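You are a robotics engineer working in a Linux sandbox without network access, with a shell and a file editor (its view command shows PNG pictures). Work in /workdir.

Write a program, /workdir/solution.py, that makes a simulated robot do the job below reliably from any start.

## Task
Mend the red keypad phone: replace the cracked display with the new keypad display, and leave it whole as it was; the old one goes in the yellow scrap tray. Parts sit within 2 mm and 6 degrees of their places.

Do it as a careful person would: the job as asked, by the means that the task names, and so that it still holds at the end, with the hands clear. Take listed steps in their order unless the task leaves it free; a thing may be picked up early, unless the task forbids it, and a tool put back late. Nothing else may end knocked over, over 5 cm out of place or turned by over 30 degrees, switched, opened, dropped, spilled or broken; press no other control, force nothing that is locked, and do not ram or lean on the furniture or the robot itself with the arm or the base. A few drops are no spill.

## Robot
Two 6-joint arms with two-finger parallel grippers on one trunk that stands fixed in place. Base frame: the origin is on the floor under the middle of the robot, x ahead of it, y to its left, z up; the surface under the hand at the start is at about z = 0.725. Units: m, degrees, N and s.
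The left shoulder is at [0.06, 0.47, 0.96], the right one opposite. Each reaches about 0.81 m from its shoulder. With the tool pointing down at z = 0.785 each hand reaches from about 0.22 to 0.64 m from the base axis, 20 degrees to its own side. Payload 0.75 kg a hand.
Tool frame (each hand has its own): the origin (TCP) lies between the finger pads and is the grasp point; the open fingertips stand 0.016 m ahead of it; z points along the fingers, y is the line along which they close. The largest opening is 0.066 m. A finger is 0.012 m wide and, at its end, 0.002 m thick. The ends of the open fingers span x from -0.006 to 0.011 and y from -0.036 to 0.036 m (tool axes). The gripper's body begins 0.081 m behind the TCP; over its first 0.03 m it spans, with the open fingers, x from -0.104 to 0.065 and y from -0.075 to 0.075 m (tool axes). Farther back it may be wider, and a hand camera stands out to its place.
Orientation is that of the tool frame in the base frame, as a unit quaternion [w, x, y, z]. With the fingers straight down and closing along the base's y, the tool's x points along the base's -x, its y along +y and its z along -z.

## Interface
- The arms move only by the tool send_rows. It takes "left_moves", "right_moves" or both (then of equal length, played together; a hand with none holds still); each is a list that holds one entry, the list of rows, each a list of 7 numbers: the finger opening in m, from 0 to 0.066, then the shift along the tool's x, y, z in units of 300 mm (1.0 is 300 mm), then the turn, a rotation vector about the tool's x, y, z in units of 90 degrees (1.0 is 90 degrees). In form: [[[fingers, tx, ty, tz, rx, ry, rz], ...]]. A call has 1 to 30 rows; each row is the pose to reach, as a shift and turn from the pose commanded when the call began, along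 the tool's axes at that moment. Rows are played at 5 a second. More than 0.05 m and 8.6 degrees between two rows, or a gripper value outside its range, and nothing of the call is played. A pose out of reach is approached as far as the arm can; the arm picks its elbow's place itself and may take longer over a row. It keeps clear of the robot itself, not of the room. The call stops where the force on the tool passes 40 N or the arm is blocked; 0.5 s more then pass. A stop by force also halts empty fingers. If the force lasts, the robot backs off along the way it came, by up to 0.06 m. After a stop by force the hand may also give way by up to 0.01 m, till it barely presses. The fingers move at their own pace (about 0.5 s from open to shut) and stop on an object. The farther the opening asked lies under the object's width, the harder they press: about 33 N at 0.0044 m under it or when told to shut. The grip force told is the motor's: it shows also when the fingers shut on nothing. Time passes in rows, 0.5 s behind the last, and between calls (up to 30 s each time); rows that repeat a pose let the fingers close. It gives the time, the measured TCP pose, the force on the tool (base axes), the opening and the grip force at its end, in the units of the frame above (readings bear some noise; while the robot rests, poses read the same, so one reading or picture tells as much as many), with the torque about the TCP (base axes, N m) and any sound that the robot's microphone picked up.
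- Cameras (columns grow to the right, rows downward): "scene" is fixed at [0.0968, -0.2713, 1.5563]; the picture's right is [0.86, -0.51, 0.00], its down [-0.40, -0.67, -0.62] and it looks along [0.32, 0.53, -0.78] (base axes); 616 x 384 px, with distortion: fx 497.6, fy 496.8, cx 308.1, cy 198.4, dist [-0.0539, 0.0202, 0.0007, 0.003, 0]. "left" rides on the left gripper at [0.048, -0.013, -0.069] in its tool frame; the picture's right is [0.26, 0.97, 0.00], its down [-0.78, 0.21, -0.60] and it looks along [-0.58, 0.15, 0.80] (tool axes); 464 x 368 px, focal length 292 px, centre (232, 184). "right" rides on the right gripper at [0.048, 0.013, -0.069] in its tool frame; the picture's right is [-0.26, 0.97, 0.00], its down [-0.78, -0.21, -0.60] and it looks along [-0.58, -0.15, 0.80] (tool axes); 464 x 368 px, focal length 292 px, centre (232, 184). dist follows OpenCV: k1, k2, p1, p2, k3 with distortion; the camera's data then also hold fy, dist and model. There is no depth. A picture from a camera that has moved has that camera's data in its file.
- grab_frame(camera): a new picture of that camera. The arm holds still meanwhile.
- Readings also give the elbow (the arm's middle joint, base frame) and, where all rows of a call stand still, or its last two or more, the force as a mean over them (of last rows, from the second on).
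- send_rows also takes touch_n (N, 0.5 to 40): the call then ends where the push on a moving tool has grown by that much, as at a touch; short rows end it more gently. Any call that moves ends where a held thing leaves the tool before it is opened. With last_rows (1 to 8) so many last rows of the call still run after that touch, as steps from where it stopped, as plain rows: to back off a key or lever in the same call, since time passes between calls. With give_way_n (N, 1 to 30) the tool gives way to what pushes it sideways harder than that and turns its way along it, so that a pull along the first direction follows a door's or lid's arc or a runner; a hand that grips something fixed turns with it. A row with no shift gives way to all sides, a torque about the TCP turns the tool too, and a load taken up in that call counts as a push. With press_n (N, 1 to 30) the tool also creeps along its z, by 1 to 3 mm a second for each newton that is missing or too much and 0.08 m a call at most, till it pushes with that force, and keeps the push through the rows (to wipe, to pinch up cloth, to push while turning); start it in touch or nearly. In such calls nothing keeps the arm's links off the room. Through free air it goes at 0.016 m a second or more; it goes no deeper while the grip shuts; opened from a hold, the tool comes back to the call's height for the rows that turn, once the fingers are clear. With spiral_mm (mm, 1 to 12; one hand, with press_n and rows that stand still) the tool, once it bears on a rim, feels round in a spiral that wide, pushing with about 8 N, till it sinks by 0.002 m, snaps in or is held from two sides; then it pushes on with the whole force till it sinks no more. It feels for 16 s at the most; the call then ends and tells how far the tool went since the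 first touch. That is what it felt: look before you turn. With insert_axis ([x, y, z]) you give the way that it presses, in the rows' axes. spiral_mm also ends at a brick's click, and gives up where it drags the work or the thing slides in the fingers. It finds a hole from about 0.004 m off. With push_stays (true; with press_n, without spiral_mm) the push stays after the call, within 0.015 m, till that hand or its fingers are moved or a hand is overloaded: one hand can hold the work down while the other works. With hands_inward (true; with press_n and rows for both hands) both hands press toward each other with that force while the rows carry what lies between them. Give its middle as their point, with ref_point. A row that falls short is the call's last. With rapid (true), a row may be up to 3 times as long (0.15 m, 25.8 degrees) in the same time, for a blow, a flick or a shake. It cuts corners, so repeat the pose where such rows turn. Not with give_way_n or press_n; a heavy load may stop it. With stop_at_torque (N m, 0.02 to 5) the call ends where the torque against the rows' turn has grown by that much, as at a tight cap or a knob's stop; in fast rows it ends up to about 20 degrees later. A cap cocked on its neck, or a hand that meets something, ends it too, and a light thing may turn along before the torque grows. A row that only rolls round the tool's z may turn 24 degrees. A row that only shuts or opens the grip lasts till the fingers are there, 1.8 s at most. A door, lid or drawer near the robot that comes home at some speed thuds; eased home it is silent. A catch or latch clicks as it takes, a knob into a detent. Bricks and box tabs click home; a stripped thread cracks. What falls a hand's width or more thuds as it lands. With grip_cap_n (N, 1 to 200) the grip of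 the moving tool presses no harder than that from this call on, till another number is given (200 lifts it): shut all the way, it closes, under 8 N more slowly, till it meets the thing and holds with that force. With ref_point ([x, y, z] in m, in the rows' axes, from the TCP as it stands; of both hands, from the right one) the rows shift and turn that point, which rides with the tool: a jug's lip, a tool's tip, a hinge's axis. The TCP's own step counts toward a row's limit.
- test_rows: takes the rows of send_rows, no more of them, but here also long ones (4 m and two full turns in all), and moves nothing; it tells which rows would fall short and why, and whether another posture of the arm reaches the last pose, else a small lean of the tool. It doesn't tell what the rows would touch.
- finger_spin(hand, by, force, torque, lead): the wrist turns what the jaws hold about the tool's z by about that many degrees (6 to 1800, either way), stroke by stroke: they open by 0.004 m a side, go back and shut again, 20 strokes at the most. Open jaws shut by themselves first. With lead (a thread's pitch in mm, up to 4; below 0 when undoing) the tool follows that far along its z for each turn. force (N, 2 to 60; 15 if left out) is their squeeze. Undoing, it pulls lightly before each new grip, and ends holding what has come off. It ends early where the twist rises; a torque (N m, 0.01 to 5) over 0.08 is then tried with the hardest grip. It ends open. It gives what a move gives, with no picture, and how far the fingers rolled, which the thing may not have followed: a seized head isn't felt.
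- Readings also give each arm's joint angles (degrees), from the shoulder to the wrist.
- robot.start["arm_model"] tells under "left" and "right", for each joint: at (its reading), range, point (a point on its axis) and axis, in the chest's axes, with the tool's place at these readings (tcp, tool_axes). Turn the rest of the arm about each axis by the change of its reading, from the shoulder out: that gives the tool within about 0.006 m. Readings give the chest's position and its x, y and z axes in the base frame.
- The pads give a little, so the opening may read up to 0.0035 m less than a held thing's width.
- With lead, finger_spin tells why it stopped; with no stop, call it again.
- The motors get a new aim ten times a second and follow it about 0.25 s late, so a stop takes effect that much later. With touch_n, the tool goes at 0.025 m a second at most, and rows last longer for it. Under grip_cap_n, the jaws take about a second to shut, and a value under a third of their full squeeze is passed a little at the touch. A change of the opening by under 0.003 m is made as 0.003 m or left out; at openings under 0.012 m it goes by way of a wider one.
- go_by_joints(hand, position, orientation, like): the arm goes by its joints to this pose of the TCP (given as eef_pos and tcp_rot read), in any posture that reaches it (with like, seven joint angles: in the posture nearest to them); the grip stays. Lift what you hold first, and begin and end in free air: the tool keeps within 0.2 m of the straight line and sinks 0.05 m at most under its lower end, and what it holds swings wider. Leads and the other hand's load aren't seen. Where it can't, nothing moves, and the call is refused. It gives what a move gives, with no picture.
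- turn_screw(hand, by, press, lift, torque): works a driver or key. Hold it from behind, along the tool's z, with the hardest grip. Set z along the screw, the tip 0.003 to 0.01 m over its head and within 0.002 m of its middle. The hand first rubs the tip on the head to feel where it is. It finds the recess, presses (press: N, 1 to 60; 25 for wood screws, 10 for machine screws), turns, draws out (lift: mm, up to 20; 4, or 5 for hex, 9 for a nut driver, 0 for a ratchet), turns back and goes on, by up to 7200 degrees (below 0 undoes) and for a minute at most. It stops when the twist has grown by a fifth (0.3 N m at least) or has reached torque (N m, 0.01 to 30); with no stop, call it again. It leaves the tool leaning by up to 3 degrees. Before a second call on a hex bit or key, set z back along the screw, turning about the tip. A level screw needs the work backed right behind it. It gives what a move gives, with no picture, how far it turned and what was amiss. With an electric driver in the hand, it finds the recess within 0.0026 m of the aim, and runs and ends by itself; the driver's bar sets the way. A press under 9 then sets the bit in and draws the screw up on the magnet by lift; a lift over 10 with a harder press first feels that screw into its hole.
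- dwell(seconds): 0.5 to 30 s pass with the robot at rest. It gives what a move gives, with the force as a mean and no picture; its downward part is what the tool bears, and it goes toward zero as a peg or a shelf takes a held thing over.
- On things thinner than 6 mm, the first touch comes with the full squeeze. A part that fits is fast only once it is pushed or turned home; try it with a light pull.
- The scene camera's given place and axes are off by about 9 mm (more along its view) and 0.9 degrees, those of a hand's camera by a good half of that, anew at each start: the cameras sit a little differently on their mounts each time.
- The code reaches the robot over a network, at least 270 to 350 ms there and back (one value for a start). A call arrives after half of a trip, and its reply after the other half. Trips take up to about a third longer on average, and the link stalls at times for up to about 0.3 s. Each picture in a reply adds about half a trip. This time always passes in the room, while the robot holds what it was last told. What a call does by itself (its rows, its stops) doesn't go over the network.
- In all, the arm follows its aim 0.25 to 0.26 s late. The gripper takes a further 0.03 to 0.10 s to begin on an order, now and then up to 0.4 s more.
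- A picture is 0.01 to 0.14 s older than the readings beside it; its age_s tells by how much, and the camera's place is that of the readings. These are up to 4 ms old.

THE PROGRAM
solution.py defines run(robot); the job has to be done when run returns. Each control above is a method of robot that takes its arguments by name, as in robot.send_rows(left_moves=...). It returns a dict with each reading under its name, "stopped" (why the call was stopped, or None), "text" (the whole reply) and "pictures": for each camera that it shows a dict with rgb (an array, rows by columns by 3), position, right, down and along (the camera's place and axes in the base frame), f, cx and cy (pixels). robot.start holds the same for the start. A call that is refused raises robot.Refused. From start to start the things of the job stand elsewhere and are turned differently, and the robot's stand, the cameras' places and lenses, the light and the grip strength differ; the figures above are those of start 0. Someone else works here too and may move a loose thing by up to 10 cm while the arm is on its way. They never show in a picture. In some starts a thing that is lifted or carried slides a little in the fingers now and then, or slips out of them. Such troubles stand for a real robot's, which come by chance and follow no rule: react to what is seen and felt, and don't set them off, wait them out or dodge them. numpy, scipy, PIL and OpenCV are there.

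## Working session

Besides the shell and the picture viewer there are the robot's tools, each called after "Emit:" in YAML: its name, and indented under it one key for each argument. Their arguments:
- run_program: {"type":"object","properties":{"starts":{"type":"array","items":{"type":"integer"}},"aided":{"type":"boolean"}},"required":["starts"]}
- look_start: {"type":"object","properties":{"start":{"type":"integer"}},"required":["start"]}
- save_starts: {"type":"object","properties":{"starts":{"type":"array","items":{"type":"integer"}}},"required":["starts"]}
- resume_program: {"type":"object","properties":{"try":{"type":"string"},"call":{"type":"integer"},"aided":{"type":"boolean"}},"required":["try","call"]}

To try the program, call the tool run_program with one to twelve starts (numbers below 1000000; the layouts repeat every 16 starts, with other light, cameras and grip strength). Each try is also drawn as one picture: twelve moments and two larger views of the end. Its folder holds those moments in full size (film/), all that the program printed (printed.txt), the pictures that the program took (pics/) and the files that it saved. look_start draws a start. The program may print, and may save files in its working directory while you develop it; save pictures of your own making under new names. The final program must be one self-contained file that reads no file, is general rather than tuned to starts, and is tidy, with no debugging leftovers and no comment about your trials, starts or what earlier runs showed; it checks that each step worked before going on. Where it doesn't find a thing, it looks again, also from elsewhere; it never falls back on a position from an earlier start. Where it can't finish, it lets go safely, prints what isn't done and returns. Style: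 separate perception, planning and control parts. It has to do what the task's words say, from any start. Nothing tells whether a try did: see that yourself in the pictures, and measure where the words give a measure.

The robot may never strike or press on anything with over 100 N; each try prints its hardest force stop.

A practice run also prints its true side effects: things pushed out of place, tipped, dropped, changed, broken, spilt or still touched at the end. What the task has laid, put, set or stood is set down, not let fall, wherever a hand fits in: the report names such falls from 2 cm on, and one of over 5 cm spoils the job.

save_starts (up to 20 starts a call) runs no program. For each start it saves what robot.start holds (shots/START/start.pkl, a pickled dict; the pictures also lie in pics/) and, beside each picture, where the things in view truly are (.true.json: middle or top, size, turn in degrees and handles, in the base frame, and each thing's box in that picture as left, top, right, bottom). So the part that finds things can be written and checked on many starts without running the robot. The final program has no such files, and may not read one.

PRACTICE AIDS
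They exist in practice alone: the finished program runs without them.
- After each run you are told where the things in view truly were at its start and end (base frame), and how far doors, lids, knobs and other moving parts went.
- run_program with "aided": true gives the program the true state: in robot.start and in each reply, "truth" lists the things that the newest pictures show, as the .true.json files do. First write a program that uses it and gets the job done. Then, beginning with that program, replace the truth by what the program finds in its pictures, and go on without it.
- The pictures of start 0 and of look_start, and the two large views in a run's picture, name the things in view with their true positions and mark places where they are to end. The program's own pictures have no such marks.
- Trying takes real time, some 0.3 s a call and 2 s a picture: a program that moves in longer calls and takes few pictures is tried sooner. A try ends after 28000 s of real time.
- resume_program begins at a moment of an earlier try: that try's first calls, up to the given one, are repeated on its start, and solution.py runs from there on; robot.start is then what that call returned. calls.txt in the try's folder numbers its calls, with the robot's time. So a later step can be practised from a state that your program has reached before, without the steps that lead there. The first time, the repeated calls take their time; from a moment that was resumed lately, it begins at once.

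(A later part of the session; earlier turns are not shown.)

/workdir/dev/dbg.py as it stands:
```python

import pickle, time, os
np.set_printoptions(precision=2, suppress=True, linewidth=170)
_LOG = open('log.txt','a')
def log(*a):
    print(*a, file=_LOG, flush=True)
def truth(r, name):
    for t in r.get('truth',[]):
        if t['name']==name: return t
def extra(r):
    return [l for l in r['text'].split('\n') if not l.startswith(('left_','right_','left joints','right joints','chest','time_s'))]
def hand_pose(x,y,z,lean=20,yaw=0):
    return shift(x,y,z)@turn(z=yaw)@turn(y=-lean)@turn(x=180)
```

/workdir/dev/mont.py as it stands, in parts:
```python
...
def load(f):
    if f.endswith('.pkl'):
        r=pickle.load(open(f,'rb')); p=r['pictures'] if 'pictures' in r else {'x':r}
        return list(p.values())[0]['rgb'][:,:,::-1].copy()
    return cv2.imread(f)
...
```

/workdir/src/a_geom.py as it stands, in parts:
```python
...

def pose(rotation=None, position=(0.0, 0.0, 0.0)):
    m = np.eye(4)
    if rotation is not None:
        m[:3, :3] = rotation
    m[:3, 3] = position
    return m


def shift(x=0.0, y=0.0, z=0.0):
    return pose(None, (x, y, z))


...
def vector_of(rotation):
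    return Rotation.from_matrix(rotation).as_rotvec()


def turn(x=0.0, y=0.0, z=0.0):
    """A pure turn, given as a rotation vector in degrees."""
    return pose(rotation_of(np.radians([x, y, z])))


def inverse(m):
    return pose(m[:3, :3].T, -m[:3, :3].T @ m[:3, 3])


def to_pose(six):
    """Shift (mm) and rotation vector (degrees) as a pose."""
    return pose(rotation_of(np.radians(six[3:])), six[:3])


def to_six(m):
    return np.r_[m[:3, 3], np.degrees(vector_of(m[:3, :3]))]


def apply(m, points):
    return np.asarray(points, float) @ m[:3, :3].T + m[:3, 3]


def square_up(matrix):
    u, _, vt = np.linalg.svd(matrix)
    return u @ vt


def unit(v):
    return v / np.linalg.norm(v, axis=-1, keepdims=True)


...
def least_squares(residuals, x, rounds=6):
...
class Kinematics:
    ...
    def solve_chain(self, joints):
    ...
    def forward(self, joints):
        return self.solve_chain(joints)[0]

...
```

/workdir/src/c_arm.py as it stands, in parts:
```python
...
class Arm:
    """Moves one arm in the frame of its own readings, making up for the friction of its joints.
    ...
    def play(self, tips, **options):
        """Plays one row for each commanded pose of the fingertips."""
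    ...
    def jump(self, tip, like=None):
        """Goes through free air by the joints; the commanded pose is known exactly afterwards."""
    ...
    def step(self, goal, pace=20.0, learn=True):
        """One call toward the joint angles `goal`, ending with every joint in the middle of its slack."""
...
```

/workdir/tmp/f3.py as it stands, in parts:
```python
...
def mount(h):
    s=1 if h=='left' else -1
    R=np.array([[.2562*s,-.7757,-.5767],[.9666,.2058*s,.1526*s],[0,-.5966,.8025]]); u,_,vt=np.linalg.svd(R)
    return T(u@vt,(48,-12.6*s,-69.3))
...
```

```bash
cd /workdir; python3 - <<'E'
import pickle,glob,numpy as np
np.set_printoptions(precision=2,suppress=True,linewidth=250)
o=pickle.load(open(glob.glob('runs/008*/out.pkl')[0],'rb'))
for j in (1,3,5):
    a=np.array([x[3] for x in o if x[0]==j]); p=np.array([x[4] for x in o if x[0]==j])
    print('ramp',j)
    for k in range(6): print(' q%d'%k,' '.join('%3d'%round(v*10) for v in a[:,k]))
    for k in range(3): print(' p%d'%k,' '.join('%3d'%round(v*10) for v in p[:,k]))
E
```

```text
ramp 1
 q0  -1  -1   0   0   0   0   0   0   0   0   0   0   0   0   0   0   0   0   0   1   1   1   1   1   1   1   1   1   1   1   1   1   1   1   1   1   1   1   1   1
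 q1   0   0   0   0   1   1   1   2   2   2   3   3   5   5   6   6   6   8   9  10  11  11  12  13  13  13  13  13  13  13  13  13  13  12  12  12  12  12  10   8
 q2   0   0  -1  -1  -1  -1  -1  -1  -1  -1  -1  -1  -1   0   0   0   0   0   0   0   0   0   0   0   0   0   0   0   0   0   0   0   0   0   0   0   0  -1  -1  -1
 q3   0   0   0   0   0  -1  -1  -3  -3  -3  -4  -4  -2  -2  -2  -2  -2  -5  -6  -6  -6  -7  -4  -4  -3  -3  -3  -3  -3  -3  -1  -1  -5  -2  -2  -1  -3  -3  -3  -3
 q4   3   3   3   3   1   0   0  -1  -1  -2  -3  -3  -3  -3  -4  -4  -4   0   0   0   0  -2  -2  -2  -2  -2  -2  -1   0   0   1   1  -5  -2   0   0   1   1   2  -2
 q5   1   1   1   1   2   3   3   3   3   3   3   3   3   3   3   3   3   4   6   6   7   8   6   6   5   5   5   4   4   4   4   4   4   4   4   4   4   4   5   5
 p0  -3  -2  -1   0   1   3   4   8   6   9   9   8   1   0   0  -2  -3  -5  -4  -8  -8  -3 -13 -15 -15 -15 -16 -18 -20 -20 -24 -23  -8 -17 -19 -19 -18 -17 -16  -7
 p1  10   8   6   6   0  -3  -5  -5  -5  -8 -10  -9  -7  -7 -10  -8  -7  15  17  20  19  13  13  13  13  12  12  15  15  14  17  16  -1   6  11  10  15  14  12  -3
 p2   0   0   1   2   3   3   3  -8 -10 -10 -12 -14 -31 -32 -35 -37 -38 -58 -59 -73 -73 -73 -88 -89 -90 -91 -92 -92 -93 -92 -92 -91 -85 -88 -87 -86 -83 -81 -70 -50
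ramp 3
 q0   1   1   2   2   2   2   2   2   2   2   2   2   3   3   3   3   3   3   3   3   3   4   4   4   4   4   4   4   4   4   4   4   4   4   4   5   5   5   5   5
 q1   0   0   0   0   0   0   0   0   0   0   0   0   0   0   0   0   0   0   0   0   0   0   0   0   0   0   0   0   0   0   0   0   0   0   0   0   0   0   0   0
 q2   0   0   0   0   0   0   0   0   0   0   0   0   0   0   0   0   1   1   1   1   1   1   1   1   1   2   2   2   2   2   2   2   1   1   1   1   1   1   1   1
 q3  -6  -8  -8  -8  -2  -2  -2  -2   4   4   4   4   4   4   3   3   3   3   3   3   8   8   8   8   8   8   8   8   1   2   2   3   3  -2  -4  -4  -4  -4  -4  -4
 q4  -2  -1  -1  -1  -1  -1  -1  -1   0   0   0   0   0   0  -3  -3  -4  -4  -4  -4  -2  -2  -2  -2  -2  -2  -2  -2  -2  -2  -2  -1  -1  -2  -2  -2  -2  -3  -3  -3
 q5   8   9   9  11   6   6   6   6   6   6   6   6   6   6  11  11  11  11  12  12  12  12  12  12  12  12  12  11  13  13  11  11  10  11  11  11  11  11  10  10
 p0  13  12  11  10  -2  -3  -4  -4 -20 -20 -20 -21 -21 -21 -16 -17 -19 -20 -22 -22 -38 -38 -39 -40 -40 -41 -42 -42 -28 -31 -32 -32 -32 -21 -15 -15 -15 -15 -16 -16
 p1   0  -2  -2  -3  -7  -7  -7  -8  -7  -8  -9  -9 -10 -10 -24 -24 -23 -23 -21 -22 -20 -21 -21 -21 -21 -21 -22 -21 -18 -19 -19 -18 -19 -17 -17 -17 -18 -20 -19 -19
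 p2   6   7   6   6   3   3   2   2  -6  -6  -6  -5  -6  -7  -3  -4  -5  -6  -8  -9 -14 -14 -14 -15 -15 -15 -15 -15  -9 -10 -10 -10  -9  -4  -3  -3  -3  -3  -3  -3
ramp 5
 q0   2   3   5   5   5   5   5   5   5   5   5   5   6   6   6   6   6   6   6   6   6   6   6   6   6   6   6   6   6   6   6   6   7   7   7   7   7   7   7   7
 q1  -1  -1  -1  -1  -1  -1  -1  -1  -1  -1   0   0   0   0   0   0   0   0   0   0   0   0   0   0   0   0   0   0   0   0   0   0   0   0   0   0   0   0   0   0
 q2   0   0   0   0   0   0   1   1   1   1   1   1   1   1   1   1   1   1   1   1   1   1   2   2   2   2   2   2   2   3   3   3   3   3   3   3   3   3   3   3
 q3   0   0 -11 -11 -11 -11  -6  -6  -6  -6  -7  -7  -7  -7  -7  -7  -7 -10 -10 -10 -10 -10 -10 -10 -10 -10 -10 -11 -11 -11 -11 -11 -11 -11 -11 -11 -11 -11 -11 -11
 q4  -1  -1   0   0   0   0   0   0   0   0   0   0   0   1   1   1   1  -2  -2  -2  -2  -2  -3  -3  -3  -3  -3  -4  -4  -4  -4   0   0  -1  -1  -3  -3  -3  -3  -2
 q5   2   3  15  15  15  15  15  15  15  15  17  17  17  17  17  17  17  25  26  26  26  26  26  26  26  26  26  26  26  26  26  25  25  20  20  20  19  19  19  12
 p0 -13 -14  -5  -5  -6  -7 -19 -19 -20 -21 -19 -20 -20 -20 -20 -21 -21 -13 -14 -15 -16 -17 -17 -18 -21 -21 -22 -19 -20 -22 -23 -22 -22 -21 -22 -23 -23 -23 -23 -25
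 p1 -13 -13 -19 -19 -18 -18 -20 -20 -20 -20 -19 -17 -17 -18 -19 -19 -19 -28 -27 -27 -26 -25 -24 -24 -23 -23 -23 -26 -25 -25 -25 -12 -12 -16 -16 -20 -21 -21 -21 -15
 p2   0   0   8   7   7   6   4   4   3   2   3   3   3   3   3   3   3   3   2   2   1   0   0  -1   0   0   0   0  -1  -1  -2  -5  -4  -4  -4  -4  -4  -4  -5  -5
```

```bash
cd /workdir
cat > src/b_see.py <<'E'


# -------------------------------------------------------------- perception

BRIGHT = np.array([1.0, 1.0, 1.0]) / 3
BLUE_ON_GREEN = np.array([0.0, -1.0, 1.0])
RED = np.array([1.0, -0.5, -0.5])
NOT_GREEN = np.array([0.7, -1.0, 0.3])


class Edges:
    """Sample points of a thing's edges. Across each, toward the inside, the colour rises along `tint`."""

    def __init__(self, points, along, outward, tint):
        self.points = np.array(points, float)
        self.along, self.outward, self.tint = (
            np.array(np.broadcast_to(a, self.points.shape), float) for a in (along, outward, tint))

    def __add__(self, other):
        return Edges(*(np.vstack([a, b]) for a, b in zip(self.fields(), other.fields())))

    def fields(self):
        return self.points, self.along, self.outward, self.tint

    def where(self, keep):
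        return Edges(*(a[keep] for a in self.fields()))

    def moved(self, m):
        r = m[:3, :3].T
        return Edges(apply(m, self.points), self.along @ r, self.outward @ r, self.tint)


def rounded_rectangle(x0, x1, half_width, radius=1.0, spacing=1.5):
    """Points round a rectangle that is centred on the x axis, with their outward normals."""
    corners = np.array([(x1 - radius, half_width - radius), (x0 + radius, half_width - radius),
                        (x0 + radius, radius - half_width), (x1 - radius, radius - half_width)])
    points, normals = [], []
    for k, corner in enumerate(corners):
        count = int(radius * np.pi / 2 / spacing) if radius > 2 else 0
        for angle in (k + (np.arange(count) + 0.5) / max(count, 1)) * np.pi / 2:
            normals.append((np.cos(angle), np.sin(angle)))
            points.append(corner + radius * np.array(normals[-1]))
        side = corners[(k + 1) % 4] - corner
        normal = np.round([np.cos((k + 1) * np.pi / 2), np.sin((k + 1) * np.pi / 2)])
        count = max(2, int(np.linalg.norm(side) / spacing))
        for t in (np.arange(count) + 0.5) / count:
            normals.append(normal)
            points.append(corner + t * side + radius * normal)
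    return np.array(points), np.array(normals)


def contour(shape, top, tint, bottom=None, eye=None):
    """Edges of an outline at the height `top`; with `bottom`, the prism's silhouette as seen from `eye`."""
    points, normals = shape
    z = np.full(len(points), float(top))
    if bottom is not None:
        z[((eye[:2] - points) * normals).sum(1) > 0] = bottom
    outward = np.c_[normals, np.zeros(len(points))]
    return Edges(np.c_[points, z], np.cross((0, 0, 1.0), outward), outward, tint)


def finger_edges(opening):
    edges = None
    back = np.linspace(2, 34, 24)[:, None]
    for side in (-1, 1):
        y = side * (opening / 2 - 0.1)
        far, near = np.array([-0.357, side * 0.1, -1]), np.array([0.207, side * 0.427, -1])
        end = np.linspace(-3.4, 3.4, 10)[:, None] * (1, 0, 0) + (0, y, 0)
        finger = (Edges(end, (1, 0, 0), (0, 0, 1), -BRIGHT)
                  + Edges((-4.86, y, 0) + back * far, far, (-1, 0, 0), -BRIGHT)
                  + Edges((4.86, y + side * 2.25, 0) + back * near, near, (1, 0, 0), -BRIGHT))
        edges = finger if edges is None else edges + finger
    return edges


def finger_corners(opening, side):
    y = opening / 2
    corners = [(x + slope * t, side * (y + depth + lean * t), -t)
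               for t in (0, 55) for x, slope in ((-4.9, -0.36), (4.9, 0.21)) for depth, lean in ((0, 0.1), (2.3, 0.43))]
    return np.array(corners)


class Match:
    """A fitted pose (thing to camera), and how much of the thing's outline bears it out."""

    def __init__(self, found, seen, share, spread):
        self.pose, self.seen, self.share, self.spread = found, seen, share, spread


class View:
    """One picture of a hand camera."""

    def __init__(self, picture):
        self.rgb = picture["rgb"]
        self.image = cv2.GaussianBlur(self.rgb.astype(np.float32), (0, 0), 0.7)
        self.focal = picture["f"]
        self.centre = np.array([picture["cx"], picture["cy"]]) - 0.5
        self.hidden = np.ones(self.rgb.shape[:2], np.uint8)
        self.hidden[3:-3, 3:-3] = 0

    def project(self, points):
        return points[..., :2] / np.maximum(points[..., 2:], 1.0) * self.focal + self.centre

    @staticmethod
    def sample(image, pixels, kind=cv2.INTER_LINEAR):
        grid = pixels.reshape(len(pixels), -1, 2).astype(np.float32)
        values = cv2.remap(image, grid, None, kind, borderMode=cv2.BORDER_REPLICATE)
        return values.reshape(pixels.shape[:-1] + image.shape[2:])

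    def shadow_of(self, points, margin=3):
        mask = np.zeros_like(self.hidden)
        hull = cv2.convexHull(np.clip(self.project(points), -4000, 4000).round().astype(np.int32))
        cv2.fillConvexPoly(mask, hull, 1)
        return cv2.dilate(mask, np.ones((2 * margin + 1, 2 * margin + 1)))

    def hide_fingers(self, mount, opening):
        for side in (-1, 1):
            self.hidden |= self.shadow_of(apply(mount, finger_corners(opening, side)))

    def normals(self, edges):
        """Pixels of edges given in the camera's frame, and their outward normals in the picture."""
        pixels = self.project(edges.points)
        along = unit(self.project(edges.points + 0.1 * edges.along) - pixels)
        normals = along[:, ::-1] * (1, -1)
        outward = self.project(edges.points + 0.1 * edges.outward) - pixels
        return pixels, normals * np.where((normals * outward).sum(1) < 0, -1, 1)[:, None]

    def search(self, edges, reach, hidden, weakest=7.0):
        """For each edge point: how far outward the picture's edge lies, if one is found within `reach`."""
        pixels, normals = self.normals(edges)
        spots = np.arange(-reach - 1, reach + 1.01, 0.25)
        lines = pixels[:, None] + spots[:, None] * normals[:, None]
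        profile = (self.sample(self.image, lines) * edges.tint[:, None]).sum(2)
        blocked = self.sample(hidden, lines[:, 4:-4], cv2.INTER_NEAREST) > 0
        spots, drop = spots[4:-4], np.where(blocked, 0, profile[:, :-8] - profile[:, 8:])
        best = (drop * (1 - 0.4 * (spots / reach) ** 2)).argmax(1)
        peak = drop[np.arange(len(drop)), best]
        weight = np.clip(drop - 0.7 * peak[:, None], 0, None) * (np.abs(spots - spots[best][:, None]) < 2)
        offset = (weight * spots).sum(1) / (weight.sum(1) + 1e-9)
        middle = len(spots) // 2
        seen = ~blocked[:, max(middle - 6, 0):middle + 7].any(1)
        found = seen & (peak > weakest) & (best > 0) & (best < len(spots) - 1)
        return pixels + offset[:, None] * normals, normals, seen, found

    def fit(self, model, guess, sigma, reaches=(8, 5, 3, 3), hidden=None, start=None):
        """Fits model(eye) to the picture. `sigma` tells how far (mm, degrees, in the thing's axes) `guess` may be off."""
        hidden = self.hidden if hidden is None else self.hidden | hidden
        m = guess if start is None else start
        prior = np.diag(1 / np.array(sigma, float) ** 2)
        for reach in reaches:
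            edges = model(inverse(m)[:3, 3])
            targets, normals, seen, found = self.search(edges.moved(m), reach, hidden)
            scale = max(0.45, reach / 6)
            for _ in range(5):
                points = apply(m, edges.points)
                miss = ((self.project(points) - targets) * normals).sum(1)
                slope = np.c_[normals, -(normals * points[:, :2]).sum(1) / points[:, 2]] * self.focal / points[:, 2:]
                slope = slope @ m[:3, :3]
                jac = np.c_[slope, np.radians(np.cross(edges.points, slope))]
                weight = found / (1 + (miss / scale) ** 2) / (3 * scale) ** 2
                info = jac.T @ (jac * weight[:, None]) + prior
                m = m @ to_pose(-np.linalg.solve(info, jac.T @ (weight * miss) + prior @ to_six(inverse(guess) @ m)))
        good = found & (np.abs(miss) < 0.9)
        self.last = (edges, m, seen, found, miss)
        return Match(m, int(good.sum()), good.sum() / max(seen.sum(), 1), np.sqrt(np.diag(np.linalg.inv(info))))

    def contrast(self, edges, poses, width):
        """How well the edges stand out at each of many poses, forgiving a miss of about `width` pixels."""
        image = cv2.GaussianBlur(self.image, (0, 0), width * 0.7)
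        _, normals = self.normals(edges.moved(poses[len(poses) // 2]))
        pixels = self.project(np.einsum("kij,nj->kni", poses[:, :3, :3], edges.points) + poses[:, None, :3, 3])
        drop = ((self.sample(image, pixels - width * normals) - self.sample(image, pixels + width * normals))
                * edges.tint).sum(2)
        return (np.tanh(drop / 25) * (self.sample(self.hidden, pixels, cv2.INTER_NEAREST) == 0)).mean(1)

    def scan(self, model, guess, spans, spacing, width=2.0):
        """The best of a grid of shifts (x, y, z in the thing's axes) round `guess`, with its contrast."""
        axes = [np.arange(-int(s / spacing), int(s / spacing) + 1) * spacing for s in spans]
        shifts = np.stack(np.meshgrid(*axes, indexing="ij"), -1).reshape(-1, 3)
        poses = np.repeat(guess[None], len(shifts), 0)
        poses[:, :3, 3] += shifts @ guess[:3, :3].T
        scores = self.contrast(model(inverse(guess)[:3, 3]), poses, width)
        return poses[scores.argmax()], scores.max()


def camera_pose(picture):
    return pose(square_up(np.array([picture["right"], picture["down"], picture["along"]]).T),
                np.array(picture["position"]) * 1000)


def find_mount(view, nominal, opening):
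    """Pose of the fingertips in the camera's frame, from the fingers' own outline."""
    edges = finger_edges(opening)
    start, _ = view.scan(lambda eye: edges, nominal, (14, 12, 16), 1.5, 3.0)
    return view.fit(lambda eye: edges, nominal, (6, 6, 8, 0.4, 0.4, 0.4), (10, 6, 4, 3, 3), start=start)


VICE_SHAPE = rounded_rectangle(-79.8, 79.8, 41.85, 6.3, 2.0)


def vice_edges(eye):
    return contour(VICE_SHAPE, 11.5, BLUE_ON_GREEN, 0.0, eye)


class Bearings:
    """Where the fingertips truly are on the bench (origin: on the mat under the phone's middle).

    The joints read wrong by nearly constant angles. These and the bench's place are fitted
    to all sightings of the vice; what the last sighting leaves over is carried along.
    """

    def __init__(self, kin, bench):
        self.kin, self.first = kin, bench
        self.values = np.zeros(12)
        self.bench = bench
        self.sightings = []

    def add(self, joints, tip):
        self.sightings = [s for s in self.sightings if np.abs(s[0] - joints).max() > 3][-14:] + [(joints, tip)]
        loose = np.array([1.2, 1.0, 1.0, 1.0, 3.0, 3.0, 20, 20, 4, 0.4, 0.4, 4])

        def residuals(x):
            into = inverse(self.first @ to_pose(x[6:]))
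            misses = [to_six(inverse(t) @ into @ self.kin.forward(q + x[:6])) / (0.8, 0.8, 0.8, 0.2, 0.2, 0.2)
                      for q, t in self.sightings]
            return np.r_[np.concatenate(misses), x / loose]

        self.values = least_squares(residuals, self.values, 3)
        self.bench = self.kin.forward(joints + self.values[:6]) @ inverse(tip)

    def tip(self, joints):
        return inverse(self.bench) @ self.kin.forward(joints + self.values[:6])

    def joints_for(self, tip, near):
        return self.kin.joints_for(self.bench @ tip, near + self.values[:6]) - self.values[:6]
E
cat >> dev/dbg.py <<'E'
def overlay(view, fits=None, s=2):
    im=cv2.resize(view.rgb[:,:,::-1],None,fx=s,fy=s,interpolation=cv2.INTER_CUBIC)
    for edges,m,seen,found,miss in fits or [view.last]:
        for p,a,b,c in zip(view.project(apply(m,edges.points)),seen,found,miss):
            col=(255,0,0) if not a else (0,0,255) if not b else (0,255,255) if abs(c)>.9 else (255,0,255)
            cv2.circle(im,tuple(np.round((p*s+(s-1)/2)*8).astype(int).tolist()),8,col,-1,shift=3)
    return im
E
cat > dev/rig.py <<'E'

class Rig:
    def __init__(s, robot, hand, load=None):
        s.robot=robot; s.hand=hand; s.n=0
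        if load:
            st=pickle.load(open(load,'rb')); s.arm,s.B,s.mount,s.n=st; s.arm.robot=robot; return
        s.arm=A=Arm(robot,hand)
        s.mount=inverse(camera_pose(robot.start['pictures'][hand]))@A.tip
        c=np.array(truth(robot.start,'phone vice')['centre'])*1000
        s.B=Bearings(A.kin,shift(c[0],c[1],729))
    def save(s,name):
        r=s.arm.robot; s.arm.robot=None; pickle.dump((s.arm,s.B,s.mount,s.n),open(name+'.state','wb')); s.arm.robot=r; log('SAVED',name,'at t',s.arm.reply['time_s'])
    def begin(s,lean=20):
        A=s.arm; sg=1 if s.hand=='left' else -1
        t=s.B.bench@hand_pose(0,0,150,lean)
        A.jump(t,A.kin.joints_for(t,np.array([45,20,80,-20*sg,50,-130.*sg])) if s.hand=='left' else None)
        s.go(hand_pose(10,0,110,lean))
        v=s.snap('cal'); m=find_mount(v,s.mount,A.opening); log('mount',to_six(inverse(s.mount)@m.pose),m.share,m.spread); s.mount=m.pose
        v.hide_fingers(s.mount,A.opening)
        g,sc=v.scan(vice_edges,s.mount@inverse(s.tip()),(35,35,0),2.5,4.)
        m=v.fit(vice_edges,g,(20,20,20,5,5,5),(20,12,8,5,3,3)); log('first',sc,m.share,m.seen)
        s.B.add(A.joints,inverse(m.pose)@s.mount)
    def tip(s): return s.B.tip(s.arm.joints)
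    def snap(s,name):
        r=s.robot.grab_frame(camera=s.hand); s.n+=1; s.truth=r.get('truth',[])
        s.pic=r['pictures'][s.hand]; s.name=f'v{s.n:03d}_{name}'
        pickle.dump(dict(pictures={s.hand:s.pic},truth=s.truth,mount=s.mount,opening=s.arm.opening,tip=s.tip(),joints=s.arm.joints),open(s.name+'.pkl','wb'))
        return View(s.pic)
    def look(s,name='',use=True):
        v=s.snap(name); v.hide_fingers(s.mount,s.arm.opening); pred=s.tip()
        m=v.fit(vice_edges,s.mount@inverse(pred),(5,5,5,2,2,2),(10,6,3,3)); t=inverse(m.pose)@s.mount
        log(s.name,'tip',t[:3,3],'rot',to_six(t@turn(x=180))[3:],'dpred',t[:3,3]-pred[:3,3],'share %.2f'%m.share,m.seen)
        if use and m.seen>60 and m.share>.6: s.B.add(s.arm.joints,t)
        d=pickle.load(open(s.name+'.pkl','rb')); d['tip']=t if m.seen>60 and m.share>.6 else pred; pickle.dump(d,open(s.name+'.pkl','wb'))
        return v
    def go(s,t,learn=True,pace=20):
        s.arm.step(s.B.joints_for(t,s.arm.joints),learn=learn,pace=pace)
        if extra(s.arm.reply): log('  TEXT',extra(s.arm.reply))
    def fine(s,t,tol=0.5,n=12):
        A=s.arm
        for i in range(n):
            now=s.tip(); e=t[:3,3]-now[:3,3]; a=np.degrees(vector_of(t[:3,:3]@now[:3,:3].T))
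            if np.abs(e).max()<tol and np.abs(a).max()<1: break
            if np.abs(a).max()>=1 or np.abs(e).max()>4: s.go(t)
            else:
                J=A.kin.solve_chain(A.joints+s.B.values[:6])[1]
                A.step(A.joints+np.r_[np.linalg.solve(J[:3,:3],s.B.bench[:3,:3]@e*.8),0,0,0])
        log('fine',i,t[:3,3]-s.tip()[:3,3])
    def grip(s,g,rows=3,**kw):
        A=s.arm; A.grip=g; A.play([A.command]*rows,**kw); log('grip',g,'op',A.opening,A.reply[s.hand+'_grip_force'],'F',A.force,s.tip()[:3,3],extra(A.reply))
    def things(s):
        for t in s.truth:
            if any(k in t['name'] for k in ('display','keypad','cover','sheet','dome','key')): log('   ',t['name'],t['centre'],t['size'],t['yaw'],t['tilt'],t['foot_top_z'])
E
cat > dev/e7.py <<'E'
def run(robot):
    R=Rig(robot,'left'); R.begin(); A=R.arm
    R.go(hand_pose(0,0,60)); R.look()
    R.fine(hand_pose(0,0,45),1); R.look()
    R.fine(hand_pose(0,0,29.5)); R.look('pre')
    R.save('pre')
    R.grip(0,grip_cap_n=20); R.look('gripped'); R.things()
    for z in (31,33,36,40,50,70):
        R.go(hand_pose(0,0,z),learn=False); log('F',A.force,A.opening); R.look('lift%d'%z); R.things()
    R.save('lifted')
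E
cat > dev/build.sh <<'E'
#!/bin/sh
cd /workdir; cat src/a_geom.py src/b_see.py src/c_arm.py dev/dbg.py dev/rig.py $1 > solution.py
E
chmod +x dev/build.sh; dev/build.sh dev/e7.py
```

```text
(no output)
```

Emit:
run_program:
  starts: [3]
  aided: true

```text
start 3: the program crashed; ended at 27 s after 20 calls; force stops 0; side effects: none; picture: runs/009_start3/film.png
truly, at the start (base frame, m): new keypad display middle [0.367, 0.075, 0.738], turned -90.0 degrees; grey keypad middle [0.342, 0.17, 0.763], turned -90.0 degrees; keypad phone body middle [0.37, 0.17, 0.753], turned -90.0 degrees; steel display bezel middle [0.391, 0.17, 0.76], turned -90.0 degrees; red front cover middle [0.37, 0.17, 0.76], turned -90.0 degrees; cracked display middle [0.391, 0.17, 0.758], turned -90.0 degrees; scrap top [0.345, -0.014, 0.733], turned -102.0 degrees; yellow scrap tray middle [0.345, -0.014, 0.74], turned -102.0 degrees; phone vice middle [0.37, 0.17, 0.742], turned -90.0 degrees; green repair mat middle [0.37, 0.17, 0.73], turned -90.0 degrees; spare battery middle [0.55, 0.265, 0.727], turned -84.0 degrees; charger switch middle [0.525, -0.15, 0.747], turned to -12.0 degrees (shut -12.0, open 12.0); red screwdriver middle [0.57, 0.013, 0.732], turned -86.0 degrees; stand rest middle [0.653, 0.592, 0.764], turned to 0.0 degrees (shut -15.0, open 30.0); battery charger middle [0.57, -0.12, 0.737], turned -90.0 degrees; spare battery middle [0.562, 0.18, 0.727], turned -93.0 degrees
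truly, at the end (base frame, m): new keypad display middle [0.367, 0.075, 0.738], turned -90.0 degrees; grey keypad middle [0.342, 0.17, 0.763], turned -90.0 degrees; keypad phone body middle [0.37, 0.17, 0.753], turned -90.0 degrees; steel display bezel middle [0.391, 0.17, 0.76], turned -90.0 degrees; red front cover middle [0.37, 0.17, 0.76], turned -90.0 degrees; cracked display middle [0.391, 0.17, 0.758], turned -90.0 degrees; scrap top [0.345, -0.014, 0.733], turned -102.0 degrees; phone vice middle [0.37, 0.17, 0.742], turned -90.0 degrees; green repair mat middle [0.37, 0.17, 0.73], turned -90.0 degrees; yellow scrap tray middle [0.345, -0.014, 0.74], turned -102.0 degrees; spare battery middle [0.562, 0.18, 0.727], turned -93.0 degrees; spare battery middle [0.55, 0.265, 0.727], turned -84.0 degrees; spare battery middle [0.574, 0.095, 0.727], turned -88.0 degrees; red screwdriver middle [0.57, 0.013, 0.732], turned -86.0 degrees; yellow cleaning sponge middle [0.665, 0.215, 0.733]; battery charger middle [0.57, -0.12, 0.737], turned -90.0 degrees
truly, parts that move: charger switch turns from -12 (shut) to 12 (open) degrees: -12 at the start, -12 to -12 on the way, -12 at the end; stand rest turns from -15 (shut) to 30 (open) degrees: 0 at the start, 0 to 0 on the way, 0 at the end
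Traceback (most recent call last):
  File "solution.py", line 513, in run
    R.save('pre')
    ~~~~~~^^^^^^^
  File "solution.py", line 466, in save
    r=s.arm.robot; s.arm.robot=None; pickle.dump((s.arm,s.B,s.mount,s.n),open(name+'.state','wb')); s.arm.robot=r; log('SAVED',name,'at t',s.arm.reply['time_s'])
                                     ~~~~~~~~~~~^^^^^^^^^^^^^^^^^^^^^^^^^^^^^^^^^^^^^^^^^^^^^^^^^^
_pickle.PicklingError: Can't pickle <class '<run_path>.Arm'>: import of module '<run_path>' failed
```

```bash
cd /workdir; cat runs/009*/log.txt | awk '!s[$0]++'
```

```text
mount [ 3.37 -0.89 -3.3   0.18  0.12  0.33] 0.954954954954955 [0.13 0.08 0.22 0.28 0.28 0.18]
first 0.7118413093054191 1.0 187
v002_ tip [-1.88  2.85 55.25] rot [  0.72 -19.59  -0.24] dpred [ 0.61  0.08 -0.28] share 1.00 163
fine 1 [ 0.03 -0.54  0.97]
v003_ tip [-0.32  0.89 44.25] rot [  0.33 -19.94   0.06] dpred [-0.29  0.35  0.22] share 1.00 150
fine 11 [ 0.22 -0.2   0.37]
v004_pre tip [ 0.48 -0.32 29.2 ] rot [ -0.68 -19.91   0.85] dpred [ 0.7  -0.52  0.07] share 1.00 132
```

```bash
cd /workdir; cat >> dev/dbg.py <<'E'
import io, types
class _P(pickle.Pickler):
    def persistent_id(s,o):
        if type(o).__name__=='Robot': return 'ROBOT'
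        if isinstance(o,(type,types.FunctionType)) and globals().get(o.__name__) is o and o.__module__ not in ('builtins',) and not o.__module__.startswith(('numpy','scipy')): return 'G:'+o.__name__
def freeze(o,path):
    with open(path,'wb') as f: _P(f).dump(o)
def thaw(path,robot=None):
    class U(pickle.Unpickler):
        def persistent_load(s,i): return robot if i=='ROBOT' else globals()[i[2:]]
    return U(open(path,'rb')).load()
E
python3 - <<'E'
s=open('dev/rig.py').read()
s=s.replace("st=pickle.load(open(load,'rb')); s.arm,s.B,s.mount,s.n=st; s.arm.robot=robot; return","s.__dict__.update(thaw(load,robot)); return")
s=s.replace("r=s.arm.robot; s.arm.robot=None; pickle.dump((s.arm,s.B,s.mount,s.n),open(name+'.state','wb')); s.arm.robot=r; log","freeze(s.__dict__,name+'.state'); log")
open('dev/rig.py','w').write(s)
E
dev/build.sh dev/e7.py
```

```text
(no output)
```

Emit:
run_program:
  starts: [3]
  aided: true

```text
start 3: the program ran to its end; ended at 42 s after 35 calls; force stops 0; side effects: kp front is still touched; picture: runs/010_start3/film.png
truly, at the start (base frame, m): new keypad display middle [0.367, 0.075, 0.738], turned -90.0 degrees; grey keypad middle [0.342, 0.17, 0.763], turned -90.0 degrees; keypad phone body middle [0.37, 0.17, 0.753], turned -90.0 degrees; steel display bezel middle [0.391, 0.17, 0.76], turned -90.0 degrees; red front cover middle [0.37, 0.17, 0.76], turned -90.0 degrees; cracked display middle [0.391, 0.17, 0.758], turned -90.0 degrees; scrap top [0.345, -0.014, 0.733], turned -102.0 degrees; yellow scrap tray middle [0.345, -0.014, 0.74], turned -102.0 degrees; phone vice middle [0.37, 0.17, 0.742], turned -90.0 degrees; green repair mat middle [0.37, 0.17, 0.73], turned -90.0 degrees; spare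 battery middle [0.55, 0.265, 0.727], turned -84.0 degrees; charger switch middle [0.525, -0.15, 0.747], turned to -12.0 degrees (shut -12.0, open 12.0); red screwdriver middle [0.57, 0.013, 0.732], turned -86.0 degrees; stand rest middle [0.653, 0.592, 0.764], turned to 0.0 degrees (shut -15.0, open 30.0); battery charger middle [0.57, -0.12, 0.737], turned -90.0 degrees; spare battery middle [0.562, 0.18, 0.727], turned -93.0 degrees
truly, at the end (base frame, m): new keypad display middle [0.367, 0.075, 0.738], turned -90.0 degrees; white key board middle [0.343, 0.17, 0.759], turned -90.0 degrees; grey keypad middle [0.342, 0.17, 0.763], turned -90.0 degrees; keypad phone body middle [0.37, 0.17, 0.753], turned -90.0 degrees; steel display bezel middle [0.391, 0.17, 0.76], turned -90.0 degrees; red front cover middle [0.369, 0.171, 0.8], turned -90.0 degrees; cracked display middle [0.391, 0.17, 0.758], turned -90.0 degrees; scrap top [0.345, -0.014, 0.733], turned -102.0 degrees; phone vice middle [0.37, 0.17, 0.742], turned -90.0 degrees; green repair mat middle [0.37, 0.17, 0.73], turned -90.0 degrees; yellow scrap tray middle [0.345, -0.014, 0.74], turned -102.0 degrees; spare battery middle [0.562, 0.18, 0.727], turned -93.0 degrees; spare battery middle [0.55, 0.265, 0.727], turned -84.0 degrees; spare battery middle [0.574, 0.095, 0.727], turned -88.0 degrees; red screwdriver middle [0.57, 0.013, 0.732], turned -86.0 degrees; yellow cleaning sponge middle [0.665, 0.215, 0.733]
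truly, parts that move: charger switch turns from -12 (shut) to 12 (open) degrees: -12 at the start, -12 to -12 on the way, -12 at the end; stand rest turns from -15 (shut) to 30 (open) degrees: 0 at the start, 0 to 0 on the way, 0 at the end
```

```bash
cd /workdir; cat runs/010*/log.txt | awk '!s[$0]++'
```

```text
mount [ 3.37 -0.89 -3.3   0.18  0.12  0.33] 0.954954954954955 [0.13 0.08 0.22 0.28 0.28 0.18]
first 0.7118413093054191 1.0 187
v002_ tip [-1.48  2.58 55.77] rot [  0.75 -19.63  -0.29] dpred [ 0.73  0.02 -0.15] share 1.00 164
fine 2 [ 0.26 -0.95  1.  ]
v003_ tip [-0.52  1.02 44.13] rot [  0.31 -19.98   0.28] dpred [-0.26  0.08  0.12] share 1.00 150
fine 11 [-0.31  0.69 -0.26]
v004_pre tip [ 0.54 -0.91 29.7 ] rot [ -0.79 -20.52   0.34] dpred [ 0.23 -0.23 -0.06] share 1.00 134
SAVED pre at t 27.5
grip 0 op 47.4 19.2 F [ 0.1 -0.5  0. ] [ 0.56 -0.28 29.68] []
v005_gripped tip [ 0.39 -0.   29.65] rot [ -0.57 -20.52   0.42] dpred [-0.18  0.28 -0.03] share 1.00 102
    new keypad display [0.368, 0.075, 0.738] [0.036, 0.051, 0.005] -90.0 0 [0.736, 0.741]
    grey keypad [0.343, 0.17, 0.763] [0.038, 0.046, 0.005] -90.0 0 [0.76, 0.765]
    keypad phone body [0.37, 0.17, 0.753] [0.048, 0.112, 0.008] -90.0 0 [0.749, 0.757]
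    steel display bezel [0.392, 0.17, 0.76] [0.042, 0.057, 0.004] -90.0 0 [0.758, 0.761]
    red front cover [0.37, 0.17, 0.76] [0.048, 0.112, 0.008] -90.0 0 [0.756, 0.764]
    cracked display [0.392, 0.17, 0.758] [0.036, 0.051, 0.005] -90.0 0 [0.755, 0.76]
  TEXT ['heard: pop']
F [-0.6 -1.3 -1.2] 47.4
v006_lift31 tip [ 0.22  0.2  29.95] rot [ -0.37 -19.87   0.11] dpred [ 0.11 -0.09  0.12] share 1.00 101
    grey keypad [0.342, 0.17, 0.763] [0.038, 0.046, 0.005] -90.0 0 [0.76, 0.765]
    steel display bezel [0.391, 0.17, 0.76] [0.042, 0.057, 0.004] -90.0 0 [0.758, 0.761]
    cracked display [0.391, 0.17, 0.758] [0.036, 0.051, 0.005] -90.0 0 [0.755, 0.76]
F [ 0.3  0.5 -0.3] 47.4
v007_lift33 tip [ 0.5  -0.41 32.25] rot [ -0.18 -20.08   0.13] dpred [ 0.18 -0.06  0.03] share 1.00 103
    new keypad display [0.367, 0.075, 0.738] [0.036, 0.051, 0.005] -90.0 0 [0.736, 0.741]
    red front cover [0.37, 0.17, 0.762] [0.048, 0.112, 0.008] -90.0 0 [0.758, 0.767]
F [ 1.1 -0.1 -0.5] 47.4
v008_lift36 tip [-0.26 -0.53 34.01] rot [ -0.03 -19.78  -0.1 ] dpred [ 0.16  0.02 -0.35] share 1.00 102
    red front cover [0.369, 0.17, 0.764] [0.048, 0.112, 0.008] -90.0 0 [0.76, 0.768]
F [ 1.4 -2.1 -1.3] 47.4
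v009_lift40 tip [ 1.96 -1.37 39.07] rot [ -0.18 -19.94  -0.16] dpred [ 2.36 -0.31  0.27] share 0.85 91
    red front cover [0.369, 0.169, 0.769] [0.048, 0.112, 0.008] -90.0 0 [0.765, 0.774]
F [ 0.8 -0.3 -0.6] 47.4
v010_lift50 tip [-4.48  0.92 47.88] rot [ -0.53 -19.48  -0.03] dpred [-3.45  0.71 -0.6 ] share 0.89 95
    red front cover [0.366, 0.17, 0.779] [0.048, 0.112, 0.008] -90.0 1 [0.773, 0.784]
F [ 0.1 -0.2 -0.8] 47.4
v011_lift70 tip [-1.03  1.43 69.09] rot [  0.75 -19.54  -0.09] dpred [ 0.54 -0.21 -0.09] share 0.46 58
    red front cover [0.369, 0.171, 0.8] [0.048, 0.112, 0.008] -90.0 2 [0.795, 0.805]
SAVED lifted at t 41.4
```

```bash
cd /workdir && ls && wc -l src/*.py dev/*.py && cat dev/build.sh
```

```text
dev
pics
runs
shots
solution.py
src
start0
tmp
  124 src/a_geom.py
  235 src/b_see.py
   75 src/c_arm.py
   45 dev/base.py
   31 dev/dbg.py
   23 dev/e1.py
   25 dev/e2.py
   10 dev/e3.py
   21 dev/e4.py
   19 dev/e5.py
   14 dev/e6.py
   10 dev/e7.py
   31 dev/kin.py
   20 dev/mont.py
   53 dev/rig.py
   54 dev/vis.py
  790 total
#!/bin/sh
cd /workdir; cat src/a_geom.py src/b_see.py src/c_arm.py dev/dbg.py dev/rig.py $1 > solution.py
```

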